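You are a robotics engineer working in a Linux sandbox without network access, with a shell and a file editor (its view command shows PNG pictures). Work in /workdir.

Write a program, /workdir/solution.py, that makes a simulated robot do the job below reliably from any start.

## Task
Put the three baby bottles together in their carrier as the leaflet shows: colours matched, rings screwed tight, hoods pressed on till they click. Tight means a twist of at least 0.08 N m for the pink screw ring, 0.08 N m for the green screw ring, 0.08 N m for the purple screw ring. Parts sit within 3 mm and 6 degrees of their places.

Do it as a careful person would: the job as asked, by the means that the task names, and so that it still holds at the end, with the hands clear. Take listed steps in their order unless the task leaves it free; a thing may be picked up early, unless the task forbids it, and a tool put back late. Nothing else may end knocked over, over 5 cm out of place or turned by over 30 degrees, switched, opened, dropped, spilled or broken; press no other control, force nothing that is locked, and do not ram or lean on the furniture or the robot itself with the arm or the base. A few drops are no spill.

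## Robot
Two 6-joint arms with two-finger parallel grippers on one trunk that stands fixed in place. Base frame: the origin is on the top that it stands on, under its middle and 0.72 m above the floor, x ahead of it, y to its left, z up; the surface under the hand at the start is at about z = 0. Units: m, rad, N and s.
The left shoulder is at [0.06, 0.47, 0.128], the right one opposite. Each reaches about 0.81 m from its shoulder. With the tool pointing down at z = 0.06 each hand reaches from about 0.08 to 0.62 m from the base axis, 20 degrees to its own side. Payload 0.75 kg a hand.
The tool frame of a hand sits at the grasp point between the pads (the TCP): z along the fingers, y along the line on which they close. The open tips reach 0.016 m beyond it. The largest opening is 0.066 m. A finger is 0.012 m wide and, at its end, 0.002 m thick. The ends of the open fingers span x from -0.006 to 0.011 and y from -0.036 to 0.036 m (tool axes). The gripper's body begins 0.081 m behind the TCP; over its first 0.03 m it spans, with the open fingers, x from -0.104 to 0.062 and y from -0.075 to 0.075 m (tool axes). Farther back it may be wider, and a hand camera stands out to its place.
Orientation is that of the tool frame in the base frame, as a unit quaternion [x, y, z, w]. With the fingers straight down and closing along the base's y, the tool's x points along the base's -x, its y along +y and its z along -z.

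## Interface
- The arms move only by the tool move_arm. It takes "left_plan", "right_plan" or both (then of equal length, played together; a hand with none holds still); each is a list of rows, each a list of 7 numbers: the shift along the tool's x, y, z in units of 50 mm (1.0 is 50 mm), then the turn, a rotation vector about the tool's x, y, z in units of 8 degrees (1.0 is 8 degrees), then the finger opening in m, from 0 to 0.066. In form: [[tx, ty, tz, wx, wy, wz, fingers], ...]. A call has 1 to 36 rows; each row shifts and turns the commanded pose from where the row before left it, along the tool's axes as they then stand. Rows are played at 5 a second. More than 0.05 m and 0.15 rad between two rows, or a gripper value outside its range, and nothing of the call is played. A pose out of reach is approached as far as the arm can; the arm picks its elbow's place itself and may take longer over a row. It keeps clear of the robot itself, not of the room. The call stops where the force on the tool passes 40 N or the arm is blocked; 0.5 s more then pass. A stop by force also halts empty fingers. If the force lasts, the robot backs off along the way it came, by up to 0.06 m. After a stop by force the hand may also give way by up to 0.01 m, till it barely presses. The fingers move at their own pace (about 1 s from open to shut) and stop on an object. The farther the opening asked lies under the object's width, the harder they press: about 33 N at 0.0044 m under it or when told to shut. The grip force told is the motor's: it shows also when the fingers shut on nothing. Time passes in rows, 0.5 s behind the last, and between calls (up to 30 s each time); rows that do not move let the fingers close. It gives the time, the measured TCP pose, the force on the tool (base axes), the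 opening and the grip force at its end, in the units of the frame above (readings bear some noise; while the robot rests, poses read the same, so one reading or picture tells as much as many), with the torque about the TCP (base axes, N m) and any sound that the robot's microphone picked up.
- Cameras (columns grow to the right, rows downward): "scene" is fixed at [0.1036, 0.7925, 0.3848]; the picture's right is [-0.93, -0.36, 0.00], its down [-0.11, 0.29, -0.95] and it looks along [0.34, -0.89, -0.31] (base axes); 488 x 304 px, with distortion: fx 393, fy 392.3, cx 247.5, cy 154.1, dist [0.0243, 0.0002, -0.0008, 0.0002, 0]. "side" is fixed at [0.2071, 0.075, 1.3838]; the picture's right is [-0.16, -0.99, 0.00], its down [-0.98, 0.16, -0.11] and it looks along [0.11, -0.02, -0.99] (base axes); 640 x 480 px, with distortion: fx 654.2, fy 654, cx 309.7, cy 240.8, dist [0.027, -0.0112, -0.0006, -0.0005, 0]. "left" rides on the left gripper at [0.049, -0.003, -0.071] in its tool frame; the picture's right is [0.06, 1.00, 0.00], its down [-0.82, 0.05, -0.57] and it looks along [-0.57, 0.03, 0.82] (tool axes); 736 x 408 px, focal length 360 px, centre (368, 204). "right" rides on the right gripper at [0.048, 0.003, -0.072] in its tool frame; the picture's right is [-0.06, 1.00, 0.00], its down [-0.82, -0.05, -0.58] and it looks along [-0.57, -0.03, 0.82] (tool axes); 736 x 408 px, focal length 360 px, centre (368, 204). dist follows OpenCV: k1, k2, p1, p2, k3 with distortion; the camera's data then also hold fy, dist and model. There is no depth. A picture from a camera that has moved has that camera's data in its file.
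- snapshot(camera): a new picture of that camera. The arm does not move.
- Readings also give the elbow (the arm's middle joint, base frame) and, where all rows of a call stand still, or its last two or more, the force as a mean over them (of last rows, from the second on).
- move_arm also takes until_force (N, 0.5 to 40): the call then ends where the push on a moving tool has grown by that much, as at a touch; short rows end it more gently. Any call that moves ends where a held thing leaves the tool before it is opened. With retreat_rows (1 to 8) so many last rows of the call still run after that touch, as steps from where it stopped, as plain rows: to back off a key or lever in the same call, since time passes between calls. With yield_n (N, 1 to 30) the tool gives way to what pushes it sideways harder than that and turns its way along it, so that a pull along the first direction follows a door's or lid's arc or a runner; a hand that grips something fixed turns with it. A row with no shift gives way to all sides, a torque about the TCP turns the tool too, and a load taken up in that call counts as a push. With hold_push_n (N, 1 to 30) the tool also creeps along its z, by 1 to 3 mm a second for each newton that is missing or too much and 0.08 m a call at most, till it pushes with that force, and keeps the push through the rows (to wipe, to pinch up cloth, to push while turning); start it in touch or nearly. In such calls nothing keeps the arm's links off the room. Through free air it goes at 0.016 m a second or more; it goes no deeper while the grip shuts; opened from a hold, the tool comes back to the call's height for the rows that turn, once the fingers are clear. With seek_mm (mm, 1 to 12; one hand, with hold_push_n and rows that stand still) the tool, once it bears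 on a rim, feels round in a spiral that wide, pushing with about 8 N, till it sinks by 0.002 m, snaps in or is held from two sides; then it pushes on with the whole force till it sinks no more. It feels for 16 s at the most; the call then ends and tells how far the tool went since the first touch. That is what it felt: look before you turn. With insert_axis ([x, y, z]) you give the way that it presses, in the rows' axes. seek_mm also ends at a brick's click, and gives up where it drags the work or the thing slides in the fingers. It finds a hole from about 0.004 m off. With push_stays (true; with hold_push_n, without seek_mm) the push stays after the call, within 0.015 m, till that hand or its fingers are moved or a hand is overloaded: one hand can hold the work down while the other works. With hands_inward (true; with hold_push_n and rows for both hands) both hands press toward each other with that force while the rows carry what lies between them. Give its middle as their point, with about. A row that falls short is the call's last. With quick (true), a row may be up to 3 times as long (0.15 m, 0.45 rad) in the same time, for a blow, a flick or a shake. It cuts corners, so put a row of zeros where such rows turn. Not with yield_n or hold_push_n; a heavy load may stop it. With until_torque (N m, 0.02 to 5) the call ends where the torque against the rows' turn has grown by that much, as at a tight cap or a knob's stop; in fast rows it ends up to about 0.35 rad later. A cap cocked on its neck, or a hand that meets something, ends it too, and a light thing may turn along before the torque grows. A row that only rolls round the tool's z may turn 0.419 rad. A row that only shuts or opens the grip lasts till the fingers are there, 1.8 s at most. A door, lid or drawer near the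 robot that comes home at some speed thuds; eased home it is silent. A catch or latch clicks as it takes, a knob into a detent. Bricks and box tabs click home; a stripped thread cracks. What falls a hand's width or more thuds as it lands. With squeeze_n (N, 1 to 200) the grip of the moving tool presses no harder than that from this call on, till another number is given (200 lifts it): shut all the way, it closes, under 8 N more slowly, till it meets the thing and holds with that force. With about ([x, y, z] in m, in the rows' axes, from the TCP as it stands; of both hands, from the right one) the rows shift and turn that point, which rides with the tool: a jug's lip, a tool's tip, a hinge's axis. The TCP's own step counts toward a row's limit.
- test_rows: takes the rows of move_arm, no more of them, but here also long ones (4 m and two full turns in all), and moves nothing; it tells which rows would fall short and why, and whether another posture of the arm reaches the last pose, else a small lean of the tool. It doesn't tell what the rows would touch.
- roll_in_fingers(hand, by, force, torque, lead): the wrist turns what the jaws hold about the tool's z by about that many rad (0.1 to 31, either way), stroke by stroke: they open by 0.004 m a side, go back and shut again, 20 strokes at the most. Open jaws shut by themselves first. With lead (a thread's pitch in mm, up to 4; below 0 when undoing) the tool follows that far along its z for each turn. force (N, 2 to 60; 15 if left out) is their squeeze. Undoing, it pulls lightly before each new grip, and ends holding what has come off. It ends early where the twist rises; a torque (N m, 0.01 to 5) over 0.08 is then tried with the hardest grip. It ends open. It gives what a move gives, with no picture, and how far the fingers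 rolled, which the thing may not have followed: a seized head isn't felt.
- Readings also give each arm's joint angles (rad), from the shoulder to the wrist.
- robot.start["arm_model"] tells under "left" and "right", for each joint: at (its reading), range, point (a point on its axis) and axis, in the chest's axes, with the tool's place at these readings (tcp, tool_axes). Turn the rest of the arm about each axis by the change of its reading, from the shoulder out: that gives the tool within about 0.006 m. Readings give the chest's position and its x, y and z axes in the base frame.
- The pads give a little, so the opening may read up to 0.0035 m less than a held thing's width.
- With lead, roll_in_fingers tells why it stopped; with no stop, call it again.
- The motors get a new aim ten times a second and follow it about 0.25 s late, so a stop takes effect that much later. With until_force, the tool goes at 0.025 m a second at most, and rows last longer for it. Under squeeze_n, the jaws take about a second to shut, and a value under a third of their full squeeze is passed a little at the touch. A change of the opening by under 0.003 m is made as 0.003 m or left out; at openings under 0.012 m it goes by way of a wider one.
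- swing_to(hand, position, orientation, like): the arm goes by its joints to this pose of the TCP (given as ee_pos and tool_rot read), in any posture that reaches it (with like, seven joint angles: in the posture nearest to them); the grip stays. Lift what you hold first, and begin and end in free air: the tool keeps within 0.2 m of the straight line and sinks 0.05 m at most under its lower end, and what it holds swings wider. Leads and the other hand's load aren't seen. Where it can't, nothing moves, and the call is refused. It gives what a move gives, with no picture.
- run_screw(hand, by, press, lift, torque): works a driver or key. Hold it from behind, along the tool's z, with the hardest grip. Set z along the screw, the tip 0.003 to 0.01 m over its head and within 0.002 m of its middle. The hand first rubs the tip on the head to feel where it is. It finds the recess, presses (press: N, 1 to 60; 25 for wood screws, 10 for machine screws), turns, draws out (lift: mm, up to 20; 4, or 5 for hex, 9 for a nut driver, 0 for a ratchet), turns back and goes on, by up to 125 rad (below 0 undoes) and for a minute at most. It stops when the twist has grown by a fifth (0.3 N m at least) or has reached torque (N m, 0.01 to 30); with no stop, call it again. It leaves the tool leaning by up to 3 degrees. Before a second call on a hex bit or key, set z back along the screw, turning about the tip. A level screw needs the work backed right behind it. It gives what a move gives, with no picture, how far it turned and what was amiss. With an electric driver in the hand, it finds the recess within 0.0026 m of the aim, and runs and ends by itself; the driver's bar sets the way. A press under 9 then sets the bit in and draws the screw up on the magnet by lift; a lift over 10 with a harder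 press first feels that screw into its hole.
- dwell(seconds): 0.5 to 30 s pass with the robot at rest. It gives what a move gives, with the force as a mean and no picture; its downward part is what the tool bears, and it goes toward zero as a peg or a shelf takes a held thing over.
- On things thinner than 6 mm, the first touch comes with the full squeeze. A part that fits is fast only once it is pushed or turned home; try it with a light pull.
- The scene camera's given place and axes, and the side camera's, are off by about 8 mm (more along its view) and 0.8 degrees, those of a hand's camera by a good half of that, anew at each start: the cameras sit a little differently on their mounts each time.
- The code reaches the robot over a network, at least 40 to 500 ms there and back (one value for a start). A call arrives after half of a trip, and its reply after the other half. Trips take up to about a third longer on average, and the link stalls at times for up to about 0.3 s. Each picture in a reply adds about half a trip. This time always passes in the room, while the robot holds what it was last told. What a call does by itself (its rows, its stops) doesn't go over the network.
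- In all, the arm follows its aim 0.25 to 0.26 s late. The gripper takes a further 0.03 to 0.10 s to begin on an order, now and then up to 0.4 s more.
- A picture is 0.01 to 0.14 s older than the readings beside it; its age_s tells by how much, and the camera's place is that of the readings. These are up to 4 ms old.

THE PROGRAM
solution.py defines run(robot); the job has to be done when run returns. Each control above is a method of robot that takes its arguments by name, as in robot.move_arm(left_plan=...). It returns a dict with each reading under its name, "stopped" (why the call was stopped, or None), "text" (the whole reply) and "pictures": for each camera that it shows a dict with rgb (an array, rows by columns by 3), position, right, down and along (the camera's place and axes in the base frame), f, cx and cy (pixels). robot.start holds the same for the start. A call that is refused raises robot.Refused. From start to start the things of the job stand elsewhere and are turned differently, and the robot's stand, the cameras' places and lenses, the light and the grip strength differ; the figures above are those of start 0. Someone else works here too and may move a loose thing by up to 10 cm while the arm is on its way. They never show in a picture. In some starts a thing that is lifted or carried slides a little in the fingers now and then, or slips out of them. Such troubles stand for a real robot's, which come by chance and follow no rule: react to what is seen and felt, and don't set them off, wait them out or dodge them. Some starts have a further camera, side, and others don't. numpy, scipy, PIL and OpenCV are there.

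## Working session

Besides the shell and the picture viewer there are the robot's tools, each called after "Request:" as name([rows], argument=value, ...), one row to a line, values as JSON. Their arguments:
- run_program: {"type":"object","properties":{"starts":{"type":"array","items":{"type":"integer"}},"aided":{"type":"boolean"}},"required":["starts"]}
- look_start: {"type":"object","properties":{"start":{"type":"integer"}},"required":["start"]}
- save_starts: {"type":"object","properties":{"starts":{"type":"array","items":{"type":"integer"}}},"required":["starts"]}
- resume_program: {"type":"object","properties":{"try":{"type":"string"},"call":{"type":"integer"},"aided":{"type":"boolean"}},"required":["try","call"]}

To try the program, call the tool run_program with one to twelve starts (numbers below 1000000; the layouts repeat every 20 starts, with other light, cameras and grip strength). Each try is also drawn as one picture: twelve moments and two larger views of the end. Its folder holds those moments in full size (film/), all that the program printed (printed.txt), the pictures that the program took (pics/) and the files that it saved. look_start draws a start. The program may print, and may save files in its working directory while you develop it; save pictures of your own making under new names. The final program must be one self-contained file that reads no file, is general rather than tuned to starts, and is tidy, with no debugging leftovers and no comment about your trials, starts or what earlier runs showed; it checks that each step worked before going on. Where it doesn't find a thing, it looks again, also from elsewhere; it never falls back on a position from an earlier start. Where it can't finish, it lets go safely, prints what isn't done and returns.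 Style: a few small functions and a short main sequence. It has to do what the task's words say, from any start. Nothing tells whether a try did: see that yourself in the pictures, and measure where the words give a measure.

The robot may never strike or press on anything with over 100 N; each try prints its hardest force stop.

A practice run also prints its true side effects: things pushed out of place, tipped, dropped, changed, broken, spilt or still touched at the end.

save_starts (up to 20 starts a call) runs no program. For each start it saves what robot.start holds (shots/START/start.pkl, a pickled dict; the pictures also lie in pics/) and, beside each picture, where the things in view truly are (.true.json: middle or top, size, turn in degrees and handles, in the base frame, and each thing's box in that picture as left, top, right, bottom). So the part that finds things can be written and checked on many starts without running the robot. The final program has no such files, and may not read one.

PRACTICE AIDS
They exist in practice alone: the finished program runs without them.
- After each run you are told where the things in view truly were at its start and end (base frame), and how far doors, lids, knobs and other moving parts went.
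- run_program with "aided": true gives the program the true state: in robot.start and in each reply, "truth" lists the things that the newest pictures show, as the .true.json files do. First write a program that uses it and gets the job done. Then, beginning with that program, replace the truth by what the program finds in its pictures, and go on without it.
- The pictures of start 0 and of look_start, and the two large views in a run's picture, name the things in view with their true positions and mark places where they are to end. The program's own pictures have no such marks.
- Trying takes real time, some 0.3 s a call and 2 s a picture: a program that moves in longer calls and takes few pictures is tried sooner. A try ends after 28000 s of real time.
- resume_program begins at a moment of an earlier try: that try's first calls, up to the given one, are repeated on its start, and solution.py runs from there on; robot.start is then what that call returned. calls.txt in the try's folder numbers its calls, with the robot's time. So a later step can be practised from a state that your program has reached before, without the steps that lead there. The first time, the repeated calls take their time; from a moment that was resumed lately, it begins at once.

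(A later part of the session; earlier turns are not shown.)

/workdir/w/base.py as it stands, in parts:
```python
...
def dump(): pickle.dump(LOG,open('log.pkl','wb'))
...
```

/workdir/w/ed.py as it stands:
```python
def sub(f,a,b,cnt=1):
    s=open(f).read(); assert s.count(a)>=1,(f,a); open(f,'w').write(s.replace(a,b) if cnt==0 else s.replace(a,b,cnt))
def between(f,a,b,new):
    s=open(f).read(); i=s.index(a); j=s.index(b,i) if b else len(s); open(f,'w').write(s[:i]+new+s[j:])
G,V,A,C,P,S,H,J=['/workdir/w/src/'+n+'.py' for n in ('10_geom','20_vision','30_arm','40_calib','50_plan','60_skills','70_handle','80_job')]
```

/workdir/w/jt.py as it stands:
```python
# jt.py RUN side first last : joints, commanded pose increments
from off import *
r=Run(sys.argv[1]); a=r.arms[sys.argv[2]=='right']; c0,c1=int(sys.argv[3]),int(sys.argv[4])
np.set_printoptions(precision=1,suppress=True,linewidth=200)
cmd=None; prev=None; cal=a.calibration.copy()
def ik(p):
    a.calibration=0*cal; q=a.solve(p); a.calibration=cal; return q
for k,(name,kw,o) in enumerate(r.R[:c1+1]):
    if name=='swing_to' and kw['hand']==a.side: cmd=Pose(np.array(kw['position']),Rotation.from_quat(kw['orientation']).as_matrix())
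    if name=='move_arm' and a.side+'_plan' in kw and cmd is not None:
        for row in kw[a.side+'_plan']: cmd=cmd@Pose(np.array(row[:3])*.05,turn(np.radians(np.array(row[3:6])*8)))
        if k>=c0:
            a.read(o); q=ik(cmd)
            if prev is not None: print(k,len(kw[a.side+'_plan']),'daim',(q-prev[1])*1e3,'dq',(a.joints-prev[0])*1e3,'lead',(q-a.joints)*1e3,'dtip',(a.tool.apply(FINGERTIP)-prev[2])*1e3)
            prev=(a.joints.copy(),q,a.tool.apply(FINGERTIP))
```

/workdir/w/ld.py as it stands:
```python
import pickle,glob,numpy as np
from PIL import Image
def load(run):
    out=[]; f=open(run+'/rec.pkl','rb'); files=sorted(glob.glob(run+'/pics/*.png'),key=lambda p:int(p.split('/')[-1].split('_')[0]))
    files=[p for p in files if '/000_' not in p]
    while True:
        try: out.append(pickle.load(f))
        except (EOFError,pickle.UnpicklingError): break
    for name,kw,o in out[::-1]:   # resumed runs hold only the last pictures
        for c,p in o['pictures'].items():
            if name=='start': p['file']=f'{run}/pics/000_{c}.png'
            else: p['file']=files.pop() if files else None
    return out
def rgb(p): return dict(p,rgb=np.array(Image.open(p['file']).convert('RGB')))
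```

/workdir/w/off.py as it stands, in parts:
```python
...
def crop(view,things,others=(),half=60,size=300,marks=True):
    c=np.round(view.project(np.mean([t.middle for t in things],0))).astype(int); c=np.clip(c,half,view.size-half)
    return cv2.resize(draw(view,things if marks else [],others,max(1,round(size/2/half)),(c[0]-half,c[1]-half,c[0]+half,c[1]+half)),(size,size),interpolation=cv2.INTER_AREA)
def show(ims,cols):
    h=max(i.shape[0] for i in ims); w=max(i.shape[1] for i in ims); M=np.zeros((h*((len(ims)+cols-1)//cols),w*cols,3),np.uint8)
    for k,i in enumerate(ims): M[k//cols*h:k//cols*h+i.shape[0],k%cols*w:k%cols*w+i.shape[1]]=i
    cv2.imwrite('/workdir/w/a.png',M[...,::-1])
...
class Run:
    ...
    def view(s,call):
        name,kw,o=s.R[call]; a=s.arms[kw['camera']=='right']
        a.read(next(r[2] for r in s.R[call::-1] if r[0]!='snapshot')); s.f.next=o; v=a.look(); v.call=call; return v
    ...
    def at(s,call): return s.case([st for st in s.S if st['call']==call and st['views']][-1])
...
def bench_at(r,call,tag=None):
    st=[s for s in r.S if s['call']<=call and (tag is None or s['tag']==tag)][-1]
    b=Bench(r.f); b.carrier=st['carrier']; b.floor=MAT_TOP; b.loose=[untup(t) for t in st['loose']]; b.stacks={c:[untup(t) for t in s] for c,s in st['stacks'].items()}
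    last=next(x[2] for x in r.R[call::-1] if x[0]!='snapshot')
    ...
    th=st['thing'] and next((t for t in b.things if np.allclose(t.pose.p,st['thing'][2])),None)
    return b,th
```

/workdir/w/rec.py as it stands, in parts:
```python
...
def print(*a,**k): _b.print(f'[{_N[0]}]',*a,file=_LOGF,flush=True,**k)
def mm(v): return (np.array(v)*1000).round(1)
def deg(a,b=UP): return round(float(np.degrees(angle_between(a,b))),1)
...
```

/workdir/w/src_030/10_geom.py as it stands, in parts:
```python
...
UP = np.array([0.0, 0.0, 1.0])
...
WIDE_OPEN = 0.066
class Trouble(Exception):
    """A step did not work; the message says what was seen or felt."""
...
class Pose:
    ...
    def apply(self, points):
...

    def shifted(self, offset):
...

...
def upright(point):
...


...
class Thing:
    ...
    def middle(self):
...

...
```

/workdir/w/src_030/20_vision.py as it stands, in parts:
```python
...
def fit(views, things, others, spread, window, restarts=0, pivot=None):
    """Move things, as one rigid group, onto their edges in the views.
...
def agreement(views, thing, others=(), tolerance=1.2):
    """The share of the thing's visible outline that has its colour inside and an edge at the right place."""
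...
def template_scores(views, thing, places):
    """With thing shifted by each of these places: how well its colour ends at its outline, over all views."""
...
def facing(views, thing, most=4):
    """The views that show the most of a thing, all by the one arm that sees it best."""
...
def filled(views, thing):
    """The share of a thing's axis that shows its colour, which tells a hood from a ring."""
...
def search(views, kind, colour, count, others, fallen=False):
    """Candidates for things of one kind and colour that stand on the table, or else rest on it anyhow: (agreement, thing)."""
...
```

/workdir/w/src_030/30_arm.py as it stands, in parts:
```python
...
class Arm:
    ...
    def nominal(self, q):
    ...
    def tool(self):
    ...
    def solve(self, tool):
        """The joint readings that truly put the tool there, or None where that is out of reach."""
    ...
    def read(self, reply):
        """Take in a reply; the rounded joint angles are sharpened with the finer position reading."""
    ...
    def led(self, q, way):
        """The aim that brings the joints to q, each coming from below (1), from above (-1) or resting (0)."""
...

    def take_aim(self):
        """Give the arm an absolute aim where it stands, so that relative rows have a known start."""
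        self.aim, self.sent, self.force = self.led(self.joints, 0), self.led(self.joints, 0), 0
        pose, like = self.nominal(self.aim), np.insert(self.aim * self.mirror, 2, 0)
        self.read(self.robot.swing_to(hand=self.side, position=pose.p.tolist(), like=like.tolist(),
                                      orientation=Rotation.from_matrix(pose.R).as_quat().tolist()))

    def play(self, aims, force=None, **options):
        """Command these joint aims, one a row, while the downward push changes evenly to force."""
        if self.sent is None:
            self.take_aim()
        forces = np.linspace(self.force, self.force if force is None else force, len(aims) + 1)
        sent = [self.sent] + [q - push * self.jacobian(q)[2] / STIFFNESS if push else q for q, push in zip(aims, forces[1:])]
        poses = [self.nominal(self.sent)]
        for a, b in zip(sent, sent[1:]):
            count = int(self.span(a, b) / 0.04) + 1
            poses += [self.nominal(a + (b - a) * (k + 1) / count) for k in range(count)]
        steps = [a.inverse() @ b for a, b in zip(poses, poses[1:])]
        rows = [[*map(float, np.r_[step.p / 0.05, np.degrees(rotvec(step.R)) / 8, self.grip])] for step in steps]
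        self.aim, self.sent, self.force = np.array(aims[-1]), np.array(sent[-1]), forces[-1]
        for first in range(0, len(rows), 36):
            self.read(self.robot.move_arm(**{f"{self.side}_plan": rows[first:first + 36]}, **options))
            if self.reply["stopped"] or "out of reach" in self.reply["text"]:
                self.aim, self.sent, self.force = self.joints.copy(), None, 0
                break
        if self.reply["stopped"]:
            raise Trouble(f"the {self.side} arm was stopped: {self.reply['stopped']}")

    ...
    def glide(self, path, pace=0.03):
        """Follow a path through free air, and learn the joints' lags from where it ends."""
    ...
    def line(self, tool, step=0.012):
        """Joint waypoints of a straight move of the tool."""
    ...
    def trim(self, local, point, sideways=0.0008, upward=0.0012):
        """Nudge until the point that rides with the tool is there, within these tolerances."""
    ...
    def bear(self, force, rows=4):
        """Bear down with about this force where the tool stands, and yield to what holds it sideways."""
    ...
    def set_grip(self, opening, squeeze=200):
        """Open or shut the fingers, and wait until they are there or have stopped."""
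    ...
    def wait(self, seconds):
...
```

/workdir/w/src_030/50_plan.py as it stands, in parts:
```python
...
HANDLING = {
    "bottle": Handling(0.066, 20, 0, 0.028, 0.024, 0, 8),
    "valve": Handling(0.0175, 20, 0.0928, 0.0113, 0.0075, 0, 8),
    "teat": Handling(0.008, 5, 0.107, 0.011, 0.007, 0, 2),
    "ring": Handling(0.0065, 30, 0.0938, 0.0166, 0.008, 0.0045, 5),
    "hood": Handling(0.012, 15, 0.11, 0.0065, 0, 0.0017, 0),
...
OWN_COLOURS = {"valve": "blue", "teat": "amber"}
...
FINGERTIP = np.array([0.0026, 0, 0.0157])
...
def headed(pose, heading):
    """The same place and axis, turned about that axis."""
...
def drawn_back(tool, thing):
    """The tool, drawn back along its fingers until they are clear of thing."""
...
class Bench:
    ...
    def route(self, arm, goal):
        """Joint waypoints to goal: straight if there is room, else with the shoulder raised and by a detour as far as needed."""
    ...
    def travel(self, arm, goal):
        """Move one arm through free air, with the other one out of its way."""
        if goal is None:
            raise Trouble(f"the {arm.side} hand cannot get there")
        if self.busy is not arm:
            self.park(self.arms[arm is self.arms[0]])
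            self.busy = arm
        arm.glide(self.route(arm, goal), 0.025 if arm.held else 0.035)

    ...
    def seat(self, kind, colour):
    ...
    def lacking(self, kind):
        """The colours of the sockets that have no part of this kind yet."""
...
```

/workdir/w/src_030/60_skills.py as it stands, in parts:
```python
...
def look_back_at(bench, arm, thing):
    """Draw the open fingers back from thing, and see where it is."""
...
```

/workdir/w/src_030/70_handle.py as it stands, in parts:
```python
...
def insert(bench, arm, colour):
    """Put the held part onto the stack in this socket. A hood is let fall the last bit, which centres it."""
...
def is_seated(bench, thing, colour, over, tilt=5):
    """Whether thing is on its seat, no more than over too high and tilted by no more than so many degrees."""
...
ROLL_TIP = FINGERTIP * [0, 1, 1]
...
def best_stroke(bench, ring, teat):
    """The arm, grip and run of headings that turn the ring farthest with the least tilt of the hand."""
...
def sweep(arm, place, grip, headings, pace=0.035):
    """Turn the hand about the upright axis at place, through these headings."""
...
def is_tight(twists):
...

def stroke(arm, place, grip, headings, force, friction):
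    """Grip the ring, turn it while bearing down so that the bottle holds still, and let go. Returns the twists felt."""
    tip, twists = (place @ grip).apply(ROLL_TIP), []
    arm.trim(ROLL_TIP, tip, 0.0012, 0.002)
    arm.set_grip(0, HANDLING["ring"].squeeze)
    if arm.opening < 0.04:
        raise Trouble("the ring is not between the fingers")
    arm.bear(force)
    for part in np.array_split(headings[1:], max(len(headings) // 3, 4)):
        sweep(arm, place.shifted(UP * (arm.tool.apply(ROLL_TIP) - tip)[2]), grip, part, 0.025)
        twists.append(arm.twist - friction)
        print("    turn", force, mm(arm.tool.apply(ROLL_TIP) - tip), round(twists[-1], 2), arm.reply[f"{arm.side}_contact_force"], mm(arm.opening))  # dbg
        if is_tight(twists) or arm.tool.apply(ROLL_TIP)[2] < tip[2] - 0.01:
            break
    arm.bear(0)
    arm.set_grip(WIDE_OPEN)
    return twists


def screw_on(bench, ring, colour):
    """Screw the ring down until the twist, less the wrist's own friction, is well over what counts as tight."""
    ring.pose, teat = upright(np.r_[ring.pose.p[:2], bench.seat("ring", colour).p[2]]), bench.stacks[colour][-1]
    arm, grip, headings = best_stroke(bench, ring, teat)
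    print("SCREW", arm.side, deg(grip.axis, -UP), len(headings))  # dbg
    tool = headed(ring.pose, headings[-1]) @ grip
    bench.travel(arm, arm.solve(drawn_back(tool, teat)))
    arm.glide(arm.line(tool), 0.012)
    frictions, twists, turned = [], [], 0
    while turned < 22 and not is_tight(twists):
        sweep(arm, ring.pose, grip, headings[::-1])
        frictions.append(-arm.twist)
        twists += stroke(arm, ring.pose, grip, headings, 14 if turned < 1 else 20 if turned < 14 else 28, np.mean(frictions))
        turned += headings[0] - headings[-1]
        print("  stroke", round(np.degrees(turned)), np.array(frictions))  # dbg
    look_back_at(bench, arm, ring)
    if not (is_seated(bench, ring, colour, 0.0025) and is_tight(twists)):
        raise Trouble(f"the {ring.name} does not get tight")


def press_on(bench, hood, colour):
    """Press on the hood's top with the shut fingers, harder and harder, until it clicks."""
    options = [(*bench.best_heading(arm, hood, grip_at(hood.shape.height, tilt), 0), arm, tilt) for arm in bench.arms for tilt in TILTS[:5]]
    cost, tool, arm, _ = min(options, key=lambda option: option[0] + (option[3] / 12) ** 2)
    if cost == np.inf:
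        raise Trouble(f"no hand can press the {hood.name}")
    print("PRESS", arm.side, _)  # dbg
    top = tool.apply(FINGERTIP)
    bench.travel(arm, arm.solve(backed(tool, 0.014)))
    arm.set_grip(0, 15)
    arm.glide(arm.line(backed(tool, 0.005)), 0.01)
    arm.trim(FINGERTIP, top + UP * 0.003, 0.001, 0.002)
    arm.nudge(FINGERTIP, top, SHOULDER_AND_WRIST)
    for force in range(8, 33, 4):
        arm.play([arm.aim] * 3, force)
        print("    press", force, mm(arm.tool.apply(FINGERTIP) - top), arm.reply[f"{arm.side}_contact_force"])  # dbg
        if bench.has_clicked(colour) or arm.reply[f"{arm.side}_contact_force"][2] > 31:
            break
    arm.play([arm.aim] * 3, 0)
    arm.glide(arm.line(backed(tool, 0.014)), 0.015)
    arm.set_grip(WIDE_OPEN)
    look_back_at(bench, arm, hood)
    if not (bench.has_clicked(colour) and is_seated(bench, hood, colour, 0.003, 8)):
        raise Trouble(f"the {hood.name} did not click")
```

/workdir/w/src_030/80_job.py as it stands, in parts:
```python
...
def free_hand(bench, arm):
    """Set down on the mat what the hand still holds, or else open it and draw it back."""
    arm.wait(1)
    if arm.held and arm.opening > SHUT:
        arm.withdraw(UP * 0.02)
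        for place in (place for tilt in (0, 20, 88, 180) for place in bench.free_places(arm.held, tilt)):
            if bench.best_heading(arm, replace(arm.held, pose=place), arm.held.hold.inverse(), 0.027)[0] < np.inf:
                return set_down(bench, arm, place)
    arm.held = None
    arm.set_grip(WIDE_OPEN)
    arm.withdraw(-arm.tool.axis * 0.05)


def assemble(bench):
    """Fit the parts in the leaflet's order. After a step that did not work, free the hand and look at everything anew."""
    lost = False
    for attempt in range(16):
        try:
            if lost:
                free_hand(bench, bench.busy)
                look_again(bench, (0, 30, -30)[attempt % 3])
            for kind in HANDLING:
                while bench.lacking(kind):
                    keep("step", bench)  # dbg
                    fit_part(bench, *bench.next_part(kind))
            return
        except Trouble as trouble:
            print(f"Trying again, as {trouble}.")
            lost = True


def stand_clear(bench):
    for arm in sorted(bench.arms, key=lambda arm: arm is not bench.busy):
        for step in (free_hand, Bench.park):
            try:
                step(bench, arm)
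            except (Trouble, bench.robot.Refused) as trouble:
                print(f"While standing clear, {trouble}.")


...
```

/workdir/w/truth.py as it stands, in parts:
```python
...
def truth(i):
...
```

```bash
cd /workdir; for a in "22 140 215" "22 270 286" "23 145 200" "28 180 240" "29 150 205" "29 372 440" "19 765 815"; do set -- $a; echo "=== $1"; awk -F'[][]' -v a=$2 -v b=$3 '$2>=a && $2<=b' runs/030_start$1/log.txt | grep -v 'peck\|on stack\|SEAT\|missing' | grep -v 'found .*\(ring\|hood\|teat\).* [0-9]\.[0-9] False' | sed 's/  */ /g' | cut -c1-125; done
```

```text
=== 22
[140] lowered [ 0.4 -0.2 2.8] 0.2
[146] locate purple bottle 0.93 [305.5 19.9 9.3] moved [0. 0.3 0.1] 0.4
[149] locate purple bottle 0.94 [305.8 20.9 8.7] moved [ 0.3 1. -0.6] 0.2
[149] CARRY purple bottle to purple right 0 0.2 direct
[151] locate purple bottle 0.96 [305.8 20.8 8.8] moved [ 0. -0.1 0.1] 0.3
[158] at grip [-0.3 -0.1 0.2] 0.1
[160] gripped 49.4 17.5
[162] hold purple bottle 0.83 49.4 [ 1.1 0.6 -0.2] 0.8
[163] TEXT move_arm stopped in row 7 (right hand): the held thing left the tool; the commanded pose is now the measured one
[163] Trying again, as the right arm was stopped: stopped in row 7 (right hand): the held thing left the tool; the commanded 
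[193] found blue valve 0.93 [250. -11.3 21.1] 1.4 False
[193] found blue valve 0.9 [230.9 251.7 21.5] 0.5 False
[193] found blue valve 0.82 [131.1 143.4 12.8] 0.8 False
[193] found purple bottle 0.95 [311.3 14.7 59.6] 0.3 True
[193] found pink ring 0.77 [ 352.5 -316.1 16.8] 71.6 True
[196] locate purple bottle 0.93 [311.7 16.1 8.6] moved [0.7 1.5 1. ] 0.2
[196] CARRY purple bottle to purple right 6 0.3 direct
[198] locate purple bottle 0.93 [311.6 15.8 8.9] moved [-0.1 -0.3 0.3] 0.2
[201] at grip [0.1 0.5 0.4] 0.3
[203] gripped 50.4 18.8
[205] hold purple bottle 0.73 50.4 [1.1 1. 0.5] 0.6
[207] stack purple socket 0.69 [0. 0. 0.]
[209] hold purple bottle 0.81 50.4 [ 0.1 0.1 -0. ] 0.1
[211] lowered [ 0.1 -0.2 32.9] 0.1
[215] push 8.0 [-1.2 -0.5 -0.1] [0.4, 0.4, 9.1]
=== 22
[271] lowered [-0.3 -0. 13.4] 0.6
[274] push 8.0 [ 0.5 -1. 0.2] [-1.3, 2.7, 8.2]
[276] hold blue valve 0.89 12.8 [-0. -0.1 0.1] 0.2
[281] locate blue valve 0.89 [394.4 82.3 109.2] moved [0. 0.9 0.4] 0.6
[284] locate blue valve 0 [131. 143.4 0.1] moved [0. 0. 0.] 0.8
[284] Trying again, as the blue valve is not where it was.
=== 23
[146] locate purple bottle 0.91 [298. -60.1 8.5] moved [-0.2 0.5 -0. ] 0.3
[149] locate purple bottle 0.92 [297.7 -60.1 8.9] moved [-0.3 -0. 0.4] 0.3
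[149] CARRY purple bottle to purple right 0 0.1 direct
[151] locate purple bottle 0.95 [297.8 -60.2 9. ] moved [ 0.1 -0.1 0.1] 0.3
[153] at grip [-0.5 -0.6 0.6] 0.3
[155] gripped 50.2 16.4
[157] hold purple bottle 0.83 50.2 [-2.4 -1.1 -2.3] 1.2
[158] TEXT move_arm stopped in row 5 (right hand): the held thing left the tool; the commanded pose is now the measured one
[158] Trying again, as the right arm was stopped: stopped in row 5 (right hand): the held thing left the tool; the commanded 
[188] found blue valve 0.93 [247.8 280.8 21.4] 1.0 False
[188] found blue valve 0.86 [214.7 210.5 22.1] 0.9 False
[188] found blue valve 0.81 [199.2 99.2 18.6] 29.4 False
[188] found amber teat 0.92 [195.4 -88.3 26.7] 18.0 True
[188] found amber teat 0.92 [284.5 17.1 29.7] 0.3 True
[188] found purple bottle 0.91 [263.5 -17.4 34.7] 89.5 True
[191] locate purple bottle 0.91 [314.8 -26. 34.6] moved [-0.1 -0. 0.4] 89.6
[191] CARRY purple bottle to purple right -45.0 2.4 [297.5 -60. 8. ]
[193] locate purple bottle 0.84 [314.8 -26. 34.7] moved [-0. -0.1 0. ] 89.5
[198] at grip [0. 0.5 0.1] 0.4
[200] gripped 51.2 17.7
=== 28
[181] hold purple bottle 0.79 50.6 [ 0.3 0.4 -0.1] 0.3
[186] locate purple bottle 0.89 [383.4 -99.1 16.8] moved [-0.3 -0.2 0.8] 0.4
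[188] locate blue valve 0.85 [132. 78.4 1.4] moved [-0.5 -0.2 -0.1] 0.2
[188] CARRY blue valve to purple right 0 0.1 direct
[190] locate blue valve 0.91 [131.7 78.5 1.1] moved [-0.2 0.1 -0.3] 0.4
[192] at grip [-0.2 0.2 -0.9] 0.2
[194] gripped 36.8 18.3
[194] Trying again, as the blue valve is not between the fingers.
[222] found blue valve 0.93 [255.2 268.5 22.1] 0.6 False
[222] found blue valve 0.87 [130.8 78.6 14.4] 0.6 False
[222] found blue valve 0.81 [193. 244.6 18.7] 22.1 False
[224] locate blue valve 0.88 [255.5 268.7 9.3] moved [ 0.4 0.3 -0.2] 0.2
[224] CARRY blue valve to pink left 0 0.1 direct
[226] locate blue valve 0.9 [255.6 268.3 8.9] moved [ 0.1 -0.4 -0.4] 0.1
[228] at grip [ 0.5 -0.3 -0.6] 0.2
[230] gripped 12.6 16.1
[232] hold blue valve 0.88 12.6 [-1.5 0. -2.3] 0.1
[234] stack pink bottle 0.87 [ 0.1 0.1 -0. ]
[236] hold blue valve 0.88 12.6 [-0. 0. 0.] 0.0
=== 29
[151] locate green bottle 0.91 [ 388.3 -108.1 16.4] moved [ 1.1 -0.3 0.4] 0.3
[154] locate purple bottle 0.94 [401. 218.5 7.8] moved [-1.8 -0.2 0.8] 0.6
[154] CARRY purple bottle to purple left 0 2.6 [272.2 20. 8. ]
[156] locate purple bottle 0.93 [401.1 218.6 7.8] moved [0.1 0. 0. ] 0.5
[158] at grip [-0.4 -0.2 -0.9] 0.1
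[160] gripped 49.8 16.7
[162] hold purple bottle 0.7 49.8 [-0.5 -0.1 -0.3] 0.2
[163] TEXT move_arm stopped in row 5 (left hand): the held thing left the tool; the commanded pose is now the measured one
[163] Trying again, as the left arm was stopped: stopped in row 5 (left hand): the held thing left the tool; the commanded po
[193] found blue valve 0.94 [ 119.8 -230.8 14.4] 0.8 False
[193] found blue valve 0.89 [198.7 -63.3 18.9] 27.5 False
[193] found blue valve 0.83 [278.1 -83.3 21.1] 0.7 False
[193] found purple bottle 0.95 [371.3 93.2 35. ] 91.9 True
[196] locate purple bottle 0.94 [378.6 144.7 34.9] moved [-0.7 0.2 -1.8] 90.6
[196] CARRY purple bottle to purple left -96.5 0.9 [272.2 -32. 33.9]
[198] locate purple bottle 0.95 [378.8 144.9 34.4] moved [ 0.3 0.1 -0.5] 90.2
[201] at grip [ 0.4 -0.5 -0.8] 0.2
[203] gripped 50.9 17.5
[205] hold purple bottle 0.82 50.9 [0.4 0.6 1.6] 1.2
=== 29
[372] locate blue valve 0.93 [ 388. -107.4 109. ] moved [0.7 0.4 0.2] 0.3
[374] locate amber teat 0.94 [182.5 53.1 0.1] moved [ 0.1 -1.1 -1.7] 0.2
[374] CARRY amber teat to green right 0 0.3 direct
[376] locate amber teat 0.95 [182.6 53.2 0.1] moved [ 0.1 0.1 -0. ] 0.2
[383] at grip [-0.7 -0.2 -0.9] 0.2
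[386] gripped 25.0 3.4
[388] hold amber teat 0.87 25.0 [-1.9 -0.1 1. ] 0.7
[389] TEXT move_arm heard: thud | stopped in row 12 (right hand): the held thing left the tool; the commanded pose is now the
[389] Trying again, as the right arm was stopped: stopped in row 12 (right hand): the held thing left the tool; the commanded
[417] found amber teat 0.89 [299.2 -40.8 20.9] 109.5 True
[417] found purple hood 0.76 [ 251.1 -438.3 31.4] 9.9 True
[420] locate amber teat 0.9 [ 212.3 -173.8 9.3] moved [-0.2 -0. -0.3] 0.1
[420] CARRY amber teat to green right 6 0.1 direct
[422] locate amber teat 0.93 [ 212.5 -173.5 8.9] moved [ 0.2 0.3 -0.3] 0.3
[425] at grip [0.4 0.2 0.5] 0.1
[427] gripped 24.0 4.3
[429] hold amber teat 0.9 24.6 [ 1. -0.1 0.7] 0.4
[431] stack blue valve 0.92 [-0.1 0. -0. ]
[433] hold amber teat 0.89 24.6 [ 0.1 0. -0. ] 0.2
[435] lowered [ 0.3 0.1 14.2] 0.1
[438] push 2.0 [-0.4 -0. -0.9] [-3.6, -4.1, 1.9]
[440] hold amber teat 0.91 27.8 [ 0.1 -0. -0.3] 0.1
=== 19
[769] press 8 [ 0.3 0.1 -0.7] [-8.3, 9.7, 4.2]
[770] press 12 [ 0.6 -0. -0.8] [1.3, -1.9, 13.9]
[771] press 16 [ 0.5 -0.2 -0.9] [-6.5, 7.0, 12.1]
[772] TEXT move_arm heard: snap
[772] press 20 [ 0.7 -0.5 -1.8] [1.3, -1.0, 20.3]
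[779] locate pink hood 0.96 [388.6 74.2 126.7] moved [ 0.6 -0.6 -1.3] 1.0
[781] locate purple hood 0.27 [314.9 597.6 10.8] moved [ -5.6 4. -22.1] 66.3
[781] Trying again, as the purple hood is not where it was.
[811] locate purple hood 0.92 [ 277. -293.1 9.8] moved [-0.8 2.4 1.7] 0.6
[811] CARRY purple hood to purple right 0 0.1 direct
[813] locate purple hood 0.83 [ 276.9 -293.4 9.9] moved [-0.1 -0.3 0.2] 0.7
```

```bash
cd /workdir/w; grep 'found' ../runs/030_start19/log.txt | head -16 | sed 's/  */ /g' | grep 'hood\|ring'; grep 'found.*pink ring' ../runs/030_start22/log.txt; python3 - <<'EOF'
from off import *
r=Run('030_start28'); a=r.arms[1]
for c in range(189,197):
    n,kw,o=r.R[c]
    if n!='snapshot':
        a.read(o); print(c,n,len(kw.get('right_plan',[])),a.joints,a.opening,a.tool.apply(FINGERTIP)*1000,o['right_contact_force'],o['right_grip_force'])
th,V,oth=r.at(190)
ims=[crop(v,[th],oth,90,360) for v in V]
print([s['call'] for s in r.S if s['tag']=='locate' and s['thing'][0]=='valve'])
for nm,c in (('030_start22',163),('030_start23',158),('030_start29',163),('030_start29',389)):
    q=Run(nm); n,kw,o=q.R[c]; side='left' if 'left_plan' in kw else 'right'; a=q.arms[side=='right']
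    a.read(q.R[c-2][2]); p0=a.tool.p; a.read(o); print(nm,side,len(kw[side+'_plan']),'from',p0,'to',a.tool.p,o[side+'_contact_force'],a.opening,o[side+'_grip_force'], 'steps mm',[round(np.linalg.norm(x[:3])*50) for x in kw[side+'_plan'][:12]])
show(ims,2)
EOF
```

```text
[58] found pink ring 0.92 [ 430.1 -269.4 19.8] 0.1 False
[58] found purple ring 0.91 [ 202.3 -205.2 20.6] 18.6 False
[58] found pink hood 0.91 [ 500.7 -309.2 29.1] 2.3 False
[58] found green hood 0.88 [ 428.8 -341.4 31. ] 2.2 False
[58] found green ring 0.85 [ 353.6 -225.4 19.3] 0.3 False
[58] found purple hood 0.8 [321.3 616.6 30.3] 96.5 True
[809] found purple hood 0.87 [ 276.7 -294.5 31.2] 3.7 False
[58] found pink ring 0.82 [ 350.5 -312.3   21. ] 0.5 False
[193] found pink ring 0.77 [ 352.5 -316.1   16.8] 71.6 True
[312] found pink ring 0.79 [ 350.  -312.2   17.8] 0.3 False
189 move_arm 7 [ 1.4554  0.8267  0.8669 -0.0452  1.4495 -0.396 ] 0.0655 [132.4307  78.2105  40.3698] [-1.4, -16.3, -0.4] 0.1
191 move_arm 3 [ 1.4559  0.834   0.9083 -0.044   1.3938 -0.398 ] 0.0655 [131.8345  78.8124  23.9788] [0.5, 3.8, 3.3] 0.0
192 move_arm 2 [ 1.4561  0.8361  0.9194 -0.044   1.3803 -0.4   ] 0.0655 [131.6163  78.5518  19.5604] [-1.0, 4.1, 2.9] 0.0
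193 move_arm 1 [ 1.4552  0.8359  0.936  -0.0403  1.3661 -0.403 ] 0.0368 [131.0969  77.1391  14.789 ] [-1.0, 6.0, 2.7] 18.0
194 dwell 0 [ 1.4546  0.8354  0.9367 -0.0385  1.366  -0.403 ] 0.0368 [131.0539  77.0404  14.829 ] [-0.2, 4.6, 3.1] 18.3
195 dwell 0 [ 1.4543  0.8354  0.9367 -0.0379  1.366  -0.403 ] 0.0368 [131.0745  77.0409  14.8322] [-0.2, 4.8, 2.0] 17.6
196 move_arm 1 [ 1.4548  0.836   0.9362 -0.0417  1.3732 -0.403 ] 0.0658 [131.4032  75.52    14.6971] [-1.3, -13.1, 0.7] 0.0
[188, 190, 224, 226, 255, 258, 260, 289, 292, 294, 327]
030_start22 right 30 from [0.3101 0.0205 0.1167] to [ 0.3207 -0.0076  0.2228] [5.2, 9.4, 5.0] 0.0104 0.1 steps mm [13, 16, 0, 24, 25, 25, 24, 24, 24, 24, 23, 23]
030_start23 right 7 from [ 0.2986 -0.0586  0.1114] to [ 0.3465 -0.0683  0.1597] [5.9, 7.7, 0.3] 0.0241 0.0 steps mm [23, 24, 24, 0, 25, 15, 0]
030_start29 left 14 from [0.4042 0.2172 0.1149] to [0.3601 0.1162 0.1301] [2.1, -3.2, 0.4] 0.0152 0.1 steps mm [26, 24, 24, 24, 24, 25, 25, 25, 25, 26, 0, 15]
030_start29 right 15 from [0.1848 0.0539 0.0482] to [ 0.3513 -0.077   0.2056] [-0.2, -0.1, 0.5] 0.0 0.1 steps mm [25, 25, 24, 25, 24, 24, 24, 24, 23, 23, 23, 0]
```

View /workdir/w/a.png

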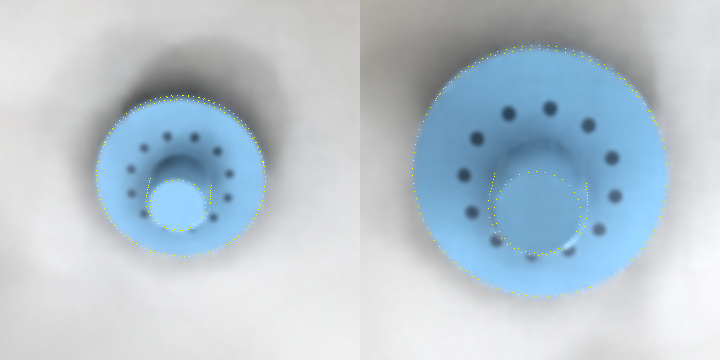

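```bash
cd /workdir/w; python3 jt.py 030_start28 right 186 197 | cut -c1-200; python3 - <<'EOF'
from off import *
r=Run('030_start28')
for c in range(189,196): print(c,r.R[c][2]['time_s'], r.R[c][2]['text'][-120:].replace('\n',' | ') if 0 else '')
r=Run('030_start19'); st=[s for s in r.S if s['tag']=='stock'][0]
V=[r.view(c) for c in st['views']]
b,_=bench_at(r,58,'stock'); oth=[t for t in b.things if t.name!='purple hood']
for fallen in (False,True):
    for s,t in search(V,'hood','purple',1,oth,fallen): print(fallen,round(s,2),t.middle*1000,t.tilt)
for s,t in search(V,'hood','purple',1,[t for t in oth if t.kind=='socket'],False): print('first pass',round(s,2),t.middle*1000,t.tilt)
t=Thing('hood','purple',upright([.277,-.293,.008])); F=facing(V,t); fit(F,[t],oth,(0.01, 0.01, 0.004, 0.25, 0.25, 0.01),10); print(agreement(F,t,oth,1.6),filled(F,t),t.middle)
w=next(t for t in b.loose if t.name=='purple hood')
show([crop(v,[t],oth,80,240) for v in F]+[crop(v,[w],oth,80,240) for v in facing(V,w)],4)
EOF
```

```text
189 7 daim [  48.3  167.1 -146.2    3.    48.6  715.8] dq [  41.6  172.9 -155.8    3.9   55.2  705. ] lead [  4.8 -12.2 -10.    3.1  -5.6   4.1] dtip [-23.1  17.8 -47.8]
191 3 daim [ -5.2   7.3  59.4   3.2 -59.2 -12.9] dq [  0.4   7.3  41.5   1.2 -55.7  -2. ] lead [ -0.9 -12.2   7.9   5.2  -9.   -6.8] dtip [ -0.6   0.6 -16.4]
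192 2 daim [ -4.4   3.8  10.1   1.  -14.2  -0.8] dq [  0.2   2.1  11.    0.1 -13.5  -2. ] lead [ -5.5 -10.5   7.    6.2  -9.7  -5.6] dtip [-0.2 -0.3 -4.4]
193 1 daim [0. 0. 0. 0. 0. 0.] dq [ -0.9  -0.3  16.7   3.7 -14.2  -3. ] lead [ -4.6 -10.3  -9.7   2.5   4.4  -2.6] dtip [-0.5 -1.4 -4.8]
196 1 daim [0. 0. 0. 0. 0. 0.] dq [-0.4  0.1  0.1 -1.4  7.   0. ] lead [ -4.3 -10.4  -9.8   3.9  -2.6  -2.6] dtip [ 0.3 -1.6 -0.1]
197 7 daim [   5.   -54.2 -111.6   -2.1  140.5    3.1] dq [   0.3  -22.3 -116.5   -0.6  150.1    0. ] lead [  0.5 -42.2  -5.    2.4 -12.2   0.6] dtip [ 0.4 -0.6 47.1]
189 323.8 Traceback (most recent call last):
  File "<stdin>", line 3, in <module>
KeyError: 'time_s'
```

View /workdir/w/a.png

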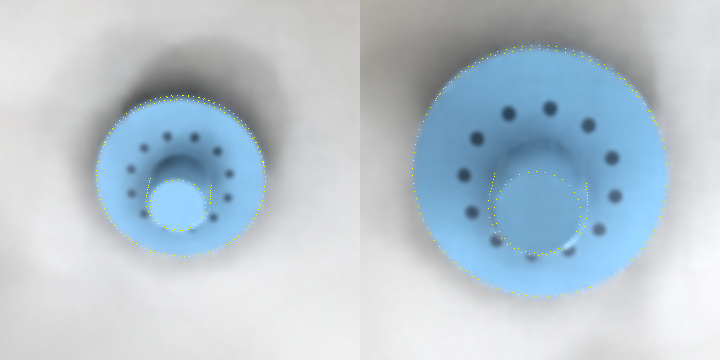

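```bash
cd /workdir/w; python3 - <<'EOF'
from off import *
r=Run('030_start19'); st=[s for s in r.S if s['tag']=='stock'][0]
V=[r.view(c) for c in st['views']]
b,_=bench_at(r,58,'stock'); oth=[t for t in b.things if t.name!='purple hood']
for fallen in (False,True):
    for s,t in search(V,'hood','purple',1,oth,fallen): print(fallen,round(s,2),t.middle*1000,t.tilt)
for s,t in search(V,'hood','purple',1,[t for t in oth if t.kind=='socket'],False): print('first pass',round(s,2),t.middle*1000,t.tilt)
t=Thing('hood','purple',upright([.277,-.293,.008])); F=facing(V,t); fit(F,[t],oth,(0.01, 0.01, 0.004, 0.25, 0.25, 0.01),10); print(agreement(F,t,oth,1.6),filled(F,t),t.middle)
w=next(t for t in b.loose if t.name=='purple hood')
show([crop(v,[t],oth,80,240) for v in F]+[crop(v,[w],oth,80,240) for v in facing(V,w)],4)
EOF
```

```text
False 0.74 [ 276.8697 -293.8089   28.7961] 5.5239529734715855
False 0.3 [230.2839 451.6454  29.2368] 3.4912230908550654
False 0.32 [351.7694 392.5641  29.2853] 13.004845970240341
True 0.79 [ 276.9134 -293.71     27.9088] 5.996720378683255
True 0.66 [237.0264 466.6007  12.993 ] 89.4526899373389
True 0.8 [321.3432 616.5965  30.3281] 96.46619973929123
first pass 0.74 [ 276.8697 -293.8089   28.7961] 5.5239529734715855
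first pass 0.49 [374.836  203.2406  35.1101] 0.7723731002287312
first pass 0.34 [ 198.7305 -205.8462   32.0906] 15.479082040474687
0.7521367521367521 1.0 [ 0.277  -0.294   0.0312]
```

View /workdir/w/a.png

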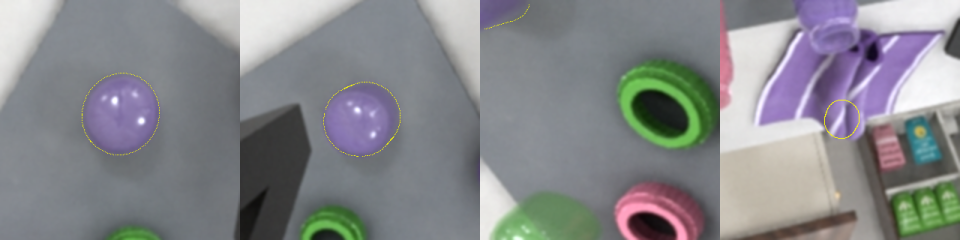

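```bash
cd /workdir/w; cat t_stock.py; cat truth.py | head -30; nproc
```

```text
from off import *
import glob,sys,re
from multiprocessing import Pool
def filled(views,t):
    pts=np.array([t.point(h) for h in np.linspace(0.1,0.9,5)*t.shape.height]); a=b=0
    for v in views:
        px=v.project(pts); f=v.lookup(v.free,px); a+=(f&(v.lookup(v.tint(t.colour),px)>100)).sum(); b+=f.sum()
    return a/max(b,1)
def one(d):
    r=Run(d); st=[s for s in r.S if s['tag']=='stock'][0]
    b,_=bench_at(r,st['call'],'stock'); views=[r.view(c) for c in st['views']]
    t0=time.process_time(); b.loose=[]
    wanted=[(kind,OWN_COLOURS.get(kind,colour)) for kind in HANDLING for colour in b.lacking(kind)]
    c=[x for part in sorted(set(wanted)) for x in search(views,*part,wanted.count(part),b.things)]
    n=int(d.split('start')[-1]); T=truth(n%20)
    return d,time.process_time()-t0,[(s,t.kind,t.colour,t.middle,t.pose.axis,t.farthest(-UP)[2],filled(facing(views,t),t)) for s,t in c],T
if __name__=='__main__':
    ds=sorted(glob.glob('/workdir/runs/024_start*')+glob.glob('/workdir/runs/026_start*')+glob.glob('/workdir/runs/023_start[01]'))
    with Pool(4) as p: out=p.map(one,ds)
    pickle.dump(out,open('/tmp/stock.pkl','wb'))
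    print(out[0][3])
import json,glob,numpy as np
def truth(i):
    T=[]
    for f in glob.glob(f'/workdir/shots/{i}/pics/*.true.json'):
        for t in json.load(open(f))['things']:
            if not any(t['name']==u['name'] and np.allclose(t['centre'],u['centre']) for u in T): T.append(t)
    return sorted(T,key=lambda t:t['name'].split()[-1]+t['name'])
if __name__=='__main__':
  for i in range(20):
    T=truth(i)
    print(i,len(T),' | '.join(f"{t['name'][:2]}{t['name'].split()[-1][:3]} {t['centre'][0]*1000:.0f},{t['centre'][1]*1000:.0f},{t['centre'][2]*1000:.0f}"+(f" T{t['tilt']}" if t['tilt'] else '')+(f" y{t['yaw']}" if 'carrier' in t['name'] else '') for t in T))
  print({(t['name'],tuple(t['size'])) for i in range(20) for t in truth(i)})
2
```

```bash
cd /workdir/w; cat > t_stock3.py <<'EOF'
from off import *
import glob,sys,re
from multiprocessing import Pool
def one(d):
    r=Run(d); st=[s for s in r.S if s['tag']=='stock'][0]
    b,_=bench_at(r,st['call'],'stock'); views=[r.view(c) for c in st['views']]
    b.loose=[]; out=[]
    wanted=[(kind,OWN_COLOURS.get(kind,colour)) for kind in HANDLING for colour in b.lacking(kind)]
    n=int(d.split('start')[-1]); T=truth(n%20)
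    def true(t): return any(np.linalg.norm(np.array(u['centre'][:2])-t.middle[:2])<.025 and t.kind in u['name'] and (t.kind!='bottle' or 'baby' in u['name']) and (t.colour in u['name'] or t.kind in OWN_COLOURS) for u in T)
    real=[]
    for part in sorted(set(wanted)):
        for s,t in search(views,*part,wanted.count(part),b.things):
            F=facing(views,t); out.append((d[-11:],False,true(t),s,template_scores(F,t,np.zeros((1,3)))[0],min([np.linalg.norm(v.camera.p-t.middle) for v in F],default=9),len(F),t.name,t.middle,t.tilt))
            if true(t): real.append(t)
    for part in sorted(set(wanted)):
        if part[1]=='purple' or part[0] in OWN_COLOURS or n%3==0:
          for s,t in search(views,*part,0,b.things+real,True):
            F=facing(views,t); out.append((d[-11:],True,true(t),s,template_scores(F,t,np.zeros((1,3)))[0],min([np.linalg.norm(v.camera.p-t.middle) for v in F],default=9),len(F),t.name,t.middle,t.tilt))
    return out
if __name__=='__main__':
    ds=sorted(glob.glob('/workdir/runs/030_start*')+glob.glob('/workdir/runs/026_start*')+glob.glob('/workdir/runs/024_start[2-5]'))
    with Pool(2) as p: out=sum(p.map(one,ds),[])
    pickle.dump(out,open('/tmp/stock3.pkl','wb'))
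EOF
time OMP_NUM_THREADS=1 timeout 560 python3 t_stock3.py; python3 - <<'EOF'
import pickle,numpy as np
np.set_printoptions(precision=2,suppress=True)
o=pickle.load(open('/tmp/stock3.pkl','rb'))
T=[x for x in o if x[2] and not x[1]]; F=[x for x in o if not x[2]]
print(len(T),'true: score',np.percentile([x[3] for x in T],[0,1,5,50]),'templ',np.percentile([x[4] for x in T],[0,1,5,50]),'dist',np.percentile([x[5] for x in T],[50,95,100]))
for x in sorted(T,key=lambda x:x[3]*x[4])[:10]: print('T',x[0],*np.round(x[3:6],2),*x[6:9],round(x[9]))
for x in sorted(F,key=lambda x:-x[3])[:22]: print('F',x[0],x[1],*np.round(x[3:6],2),*x[6:9],round(x[9]))
EOF
```

```text
real	9m20.012s
user	0m0.310s
sys	0m0.042s
Traceback (most recent call last):
  File "<stdin>", line 3, in <module>
FileNotFoundError: [Errno 2] No such file or directory: '/tmp/stock3.pkl'
```

```bash
cd /workdir/w; pkill -f t_stock3
sed -i "s/^if __name__.*/if __name__=='__main__':\n    cv2.setNumThreads(1)\n    for d in sys.argv[1:]:\n        t0=time.time(); pickle.dump(one(d),open('\/tmp\/st3_'+d.split('\/')[-1]+'.pkl','wb')); print(d,time.time()-t0,flush=True)\nif 0:/" t_stock3.py; tail -9 t_stock3.py
(OMP_NUM_THREADS=1 OPENBLAS_NUM_THREADS=1 nohup python3 t_stock3.py /workdir/runs/030_start* /workdir/runs/024_start[2-3] > /tmp/st3a.log 2>&1 &) ; (OMP_NUM_THREADS=1 OPENBLAS_NUM_THREADS=1 nohup python3 t_stock3.py /workdir/runs/026_start* /workdir/runs/024_start[4-5] > /tmp/st3b.log 2>&1 &); sleep 120; cat /tmp/st3?.log; uptime
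```

```text
    return out
if __name__=='__main__':
    cv2.setNumThreads(1)
    for d in sys.argv[1:]:
        t0=time.time(); pickle.dump(one(d),open('/tmp/st3_'+d.split('/')[-1]+'.pkl','wb')); print(d,time.time()-t0,flush=True)
if 0:
    ds=sorted(glob.glob('/workdir/runs/030_start*')+glob.glob('/workdir/runs/026_start*')+glob.glob('/workdir/runs/024_start[2-5]'))
    with Pool(2) as p: out=sum(p.map(one,ds),[])
    pickle.dump(out,open('/tmp/stock3.pkl','wb'))
/workdir/runs/030_start18 118.01682162284851
/workdir/runs/026_start12 110.16149401664734
 13:54:47 up 13:50,  0 users,  load average: 1.76, 0.70, 0.47
```

```bash
cd /workdir/w; cat > /tmp/e2.py <<'EOF'
from ed import *
between(A,'    def take_aim(self):','    def play(self','''    def take_aim(self):
        """Give the arm an absolute aim where it stands: relative rows need a known start, and their sum drifts."""
        aim = self.led(self.joints, 0)
        pose, like = self.nominal(aim), np.insert(aim * self.mirror, 2, 0)
        try:
            self.read(self.robot.swing_to(hand=self.side, position=pose.p.tolist(), like=like.tolist(),
                                          orientation=Rotation.from_matrix(pose.R).as_quat().tolist()))
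        except self.robot.Refused:
            aim = self.aim
        self.aim, self.sent, self.force = aim, aim, 0

''')
sub(P,'''        arm.glide(self.route(arm, goal), 0.025 if arm.held else 0.035)''','''        arm.take_aim()
        arm.glide(self.route(arm, goal), 0.025 if arm.held else 0.035)''')
between(H,'def stroke(arm','def press_on','''def stroke(arm, place, grip, headings, force, friction):
    """Grip the ring, turn it while bearing down so that the bottle holds still, and let go.

    Returns the twists felt, and whether the fingers slid down the ring.
    """
    tip, twists = (place @ grip).apply(ROLL_TIP), []
    arm.trim(ROLL_TIP, tip, 0.0012, 0.002)
    arm.set_grip(0)
    if arm.opening < 0.04:
        raise Trouble("the ring is not between the fingers")
    arm.bear(force)
    for part in np.array_split(headings[1:], max(len(headings) // 3, 4)):
        sweep(arm, place.shifted(UP * (arm.tool.apply(ROLL_TIP) - tip)[2]), grip, part, 0.025)
        twists.append(arm.twist - friction)
        slid = arm.tool.apply(ROLL_TIP)[2] < tip[2] - 0.009
        print("    turn", force, mm(arm.tool.apply(ROLL_TIP) - tip), round(twists[-1], 2), arm.reply[f"{arm.side}_contact_force"], mm(arm.opening), arm.reply[f"{arm.side}_grip_force"])  # dbg
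        if slid or is_tight(twists):
            break
    arm.bear(0)
    arm.set_grip(WIDE_OPEN)
    return twists, slid


def screw_on(bench, ring, colour):
    """Screw the ring down until the twist, less the wrist's own friction, is well over what counts as tight."""
    ring.pose, teat = upright(np.r_[ring.pose.p[:2], bench.seat("ring", colour).p[2]]), bench.stacks[colour][-1]
    arm, grip, headings = best_stroke(bench, ring, teat)
    print("SCREW", arm.side, deg(grip.axis, -UP), len(headings))  # dbg
    tool = headed(ring.pose, headings[-1]) @ grip
    bench.travel(arm, arm.solve(drawn_back(tool, teat)))
    arm.glide(arm.line(tool), 0.012)
    frictions, twists, turned, slides = [], [], 0, 0
    while turned < 22 and not is_tight(twists):
        arm.take_aim()
        sweep(arm, ring.pose, grip, headings[::-1])
        frictions.append(-arm.twist)
        force = max((14 if turned < 1 else 20 if turned < 14 else 26) - 4 * slides, 12)
        felt, slid = stroke(arm, ring.pose, grip, headings, force, np.mean(frictions))
        twists, turned, slides = twists + felt, turned + headings[0] - headings[-1], slides + slid
        print("  stroke", round(np.degrees(turned)), np.array(frictions))  # dbg
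    look_back_at(bench, arm, ring)
    if not (is_seated(bench, ring, colour, 0.0025) and is_tight(twists)):
        raise Trouble(f"the {ring.name} does not get tight")


''')
sub(J,'''        except Trouble as trouble:
            print(f"Trying again''','''        except (Trouble, bench.robot.Refused) as trouble:
            print(f"Trying again''')
EOF
PYTHONPATH=. python3 /tmp/e2.py; python3 - <<'EOF'
from off import *
r=Run('030_start23')
for c in (0,1,159,160,161,810,811,812):
    n,kw,o=r.R[c]; print(c,n,o.get('time_s'),o.get('right_ee_pos'),o.get('right_joint angles'), [l for l in o['text'].split('\n') if not l.startswith(('time','left','right','chest'))])
EOF
grep -h 'TEXT' ../runs/030_start*/log.txt | cut -d' ' -f2- | sed 's/[0-9.]\+/N/g' | sort | uniq -c | sort -rn | cut -c1-250 | head
```

```text
0 start 0.0 [0.3267, -0.132, 0.2645] [0.902, 0.283, 0.0, 1.072, 0.0, 1.806, 0.894] []
1 swing_to 0.9 [0.327, -0.1318, 0.2645] [0.902, 0.283, 0.0, 1.072, 0.0, 1.803, 0.894] []
159 dwell 285.5 [0.3468, -0.0776, 0.1594] [0.942, 0.457, 0.0, 1.152, -0.009, 1.531, -0.063] []
160 swing_to 286.4 [0.3468, -0.0777, 0.1596] [0.942, 0.457, 0.0, 1.152, -0.009, 1.532, -0.063] []
161 move_arm 287.3 [0.3467, -0.0781, 0.1549] [0.942, 0.466, 0.0, 1.154, -0.009, 1.532, -0.063] []
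810 move_arm 1395.7 [0.3792, -0.0195, 0.206] [0.984, 0.869, 0.0, 0.258, -0.091, 1.946, 0.56] []
811 swing_to 1396.7 [0.3777, -0.0219, 0.2167] [0.984, 0.859, 0.0, 0.243, -0.089, 1.962, 0.564] []
812 move_arm 1400.0 [0.3879, -0.0195, 0.1393] [0.97, 0.749, 0.0, 0.719, -0.079, 1.62, 0.567] []
     18    TEXT move_arm heard: snap
      2    TEXT move_arm stopped in row N (right hand): the held thing left the tool; the commanded pose is now the measured one
      1    TEXT move_arm stopped in row N (left hand): the held thing left the tool; the commanded pose is now the measured one
      1    TEXT move_arm heard: thud | stopped in row N (right hand): the held thing left the tool; the commanded pose is now the measured one
```

```bash
cd /workdir/w; python3 - <<'EOF'
from ed import *
sub(J,'''    arm.wait(1)
    if arm.held''','''    arm.wait(1)
    arm.take_aim()
    if arm.held''')
EOF
sleep 540; cat /tmp/st3?.log | wc -l
```

```text
16
```

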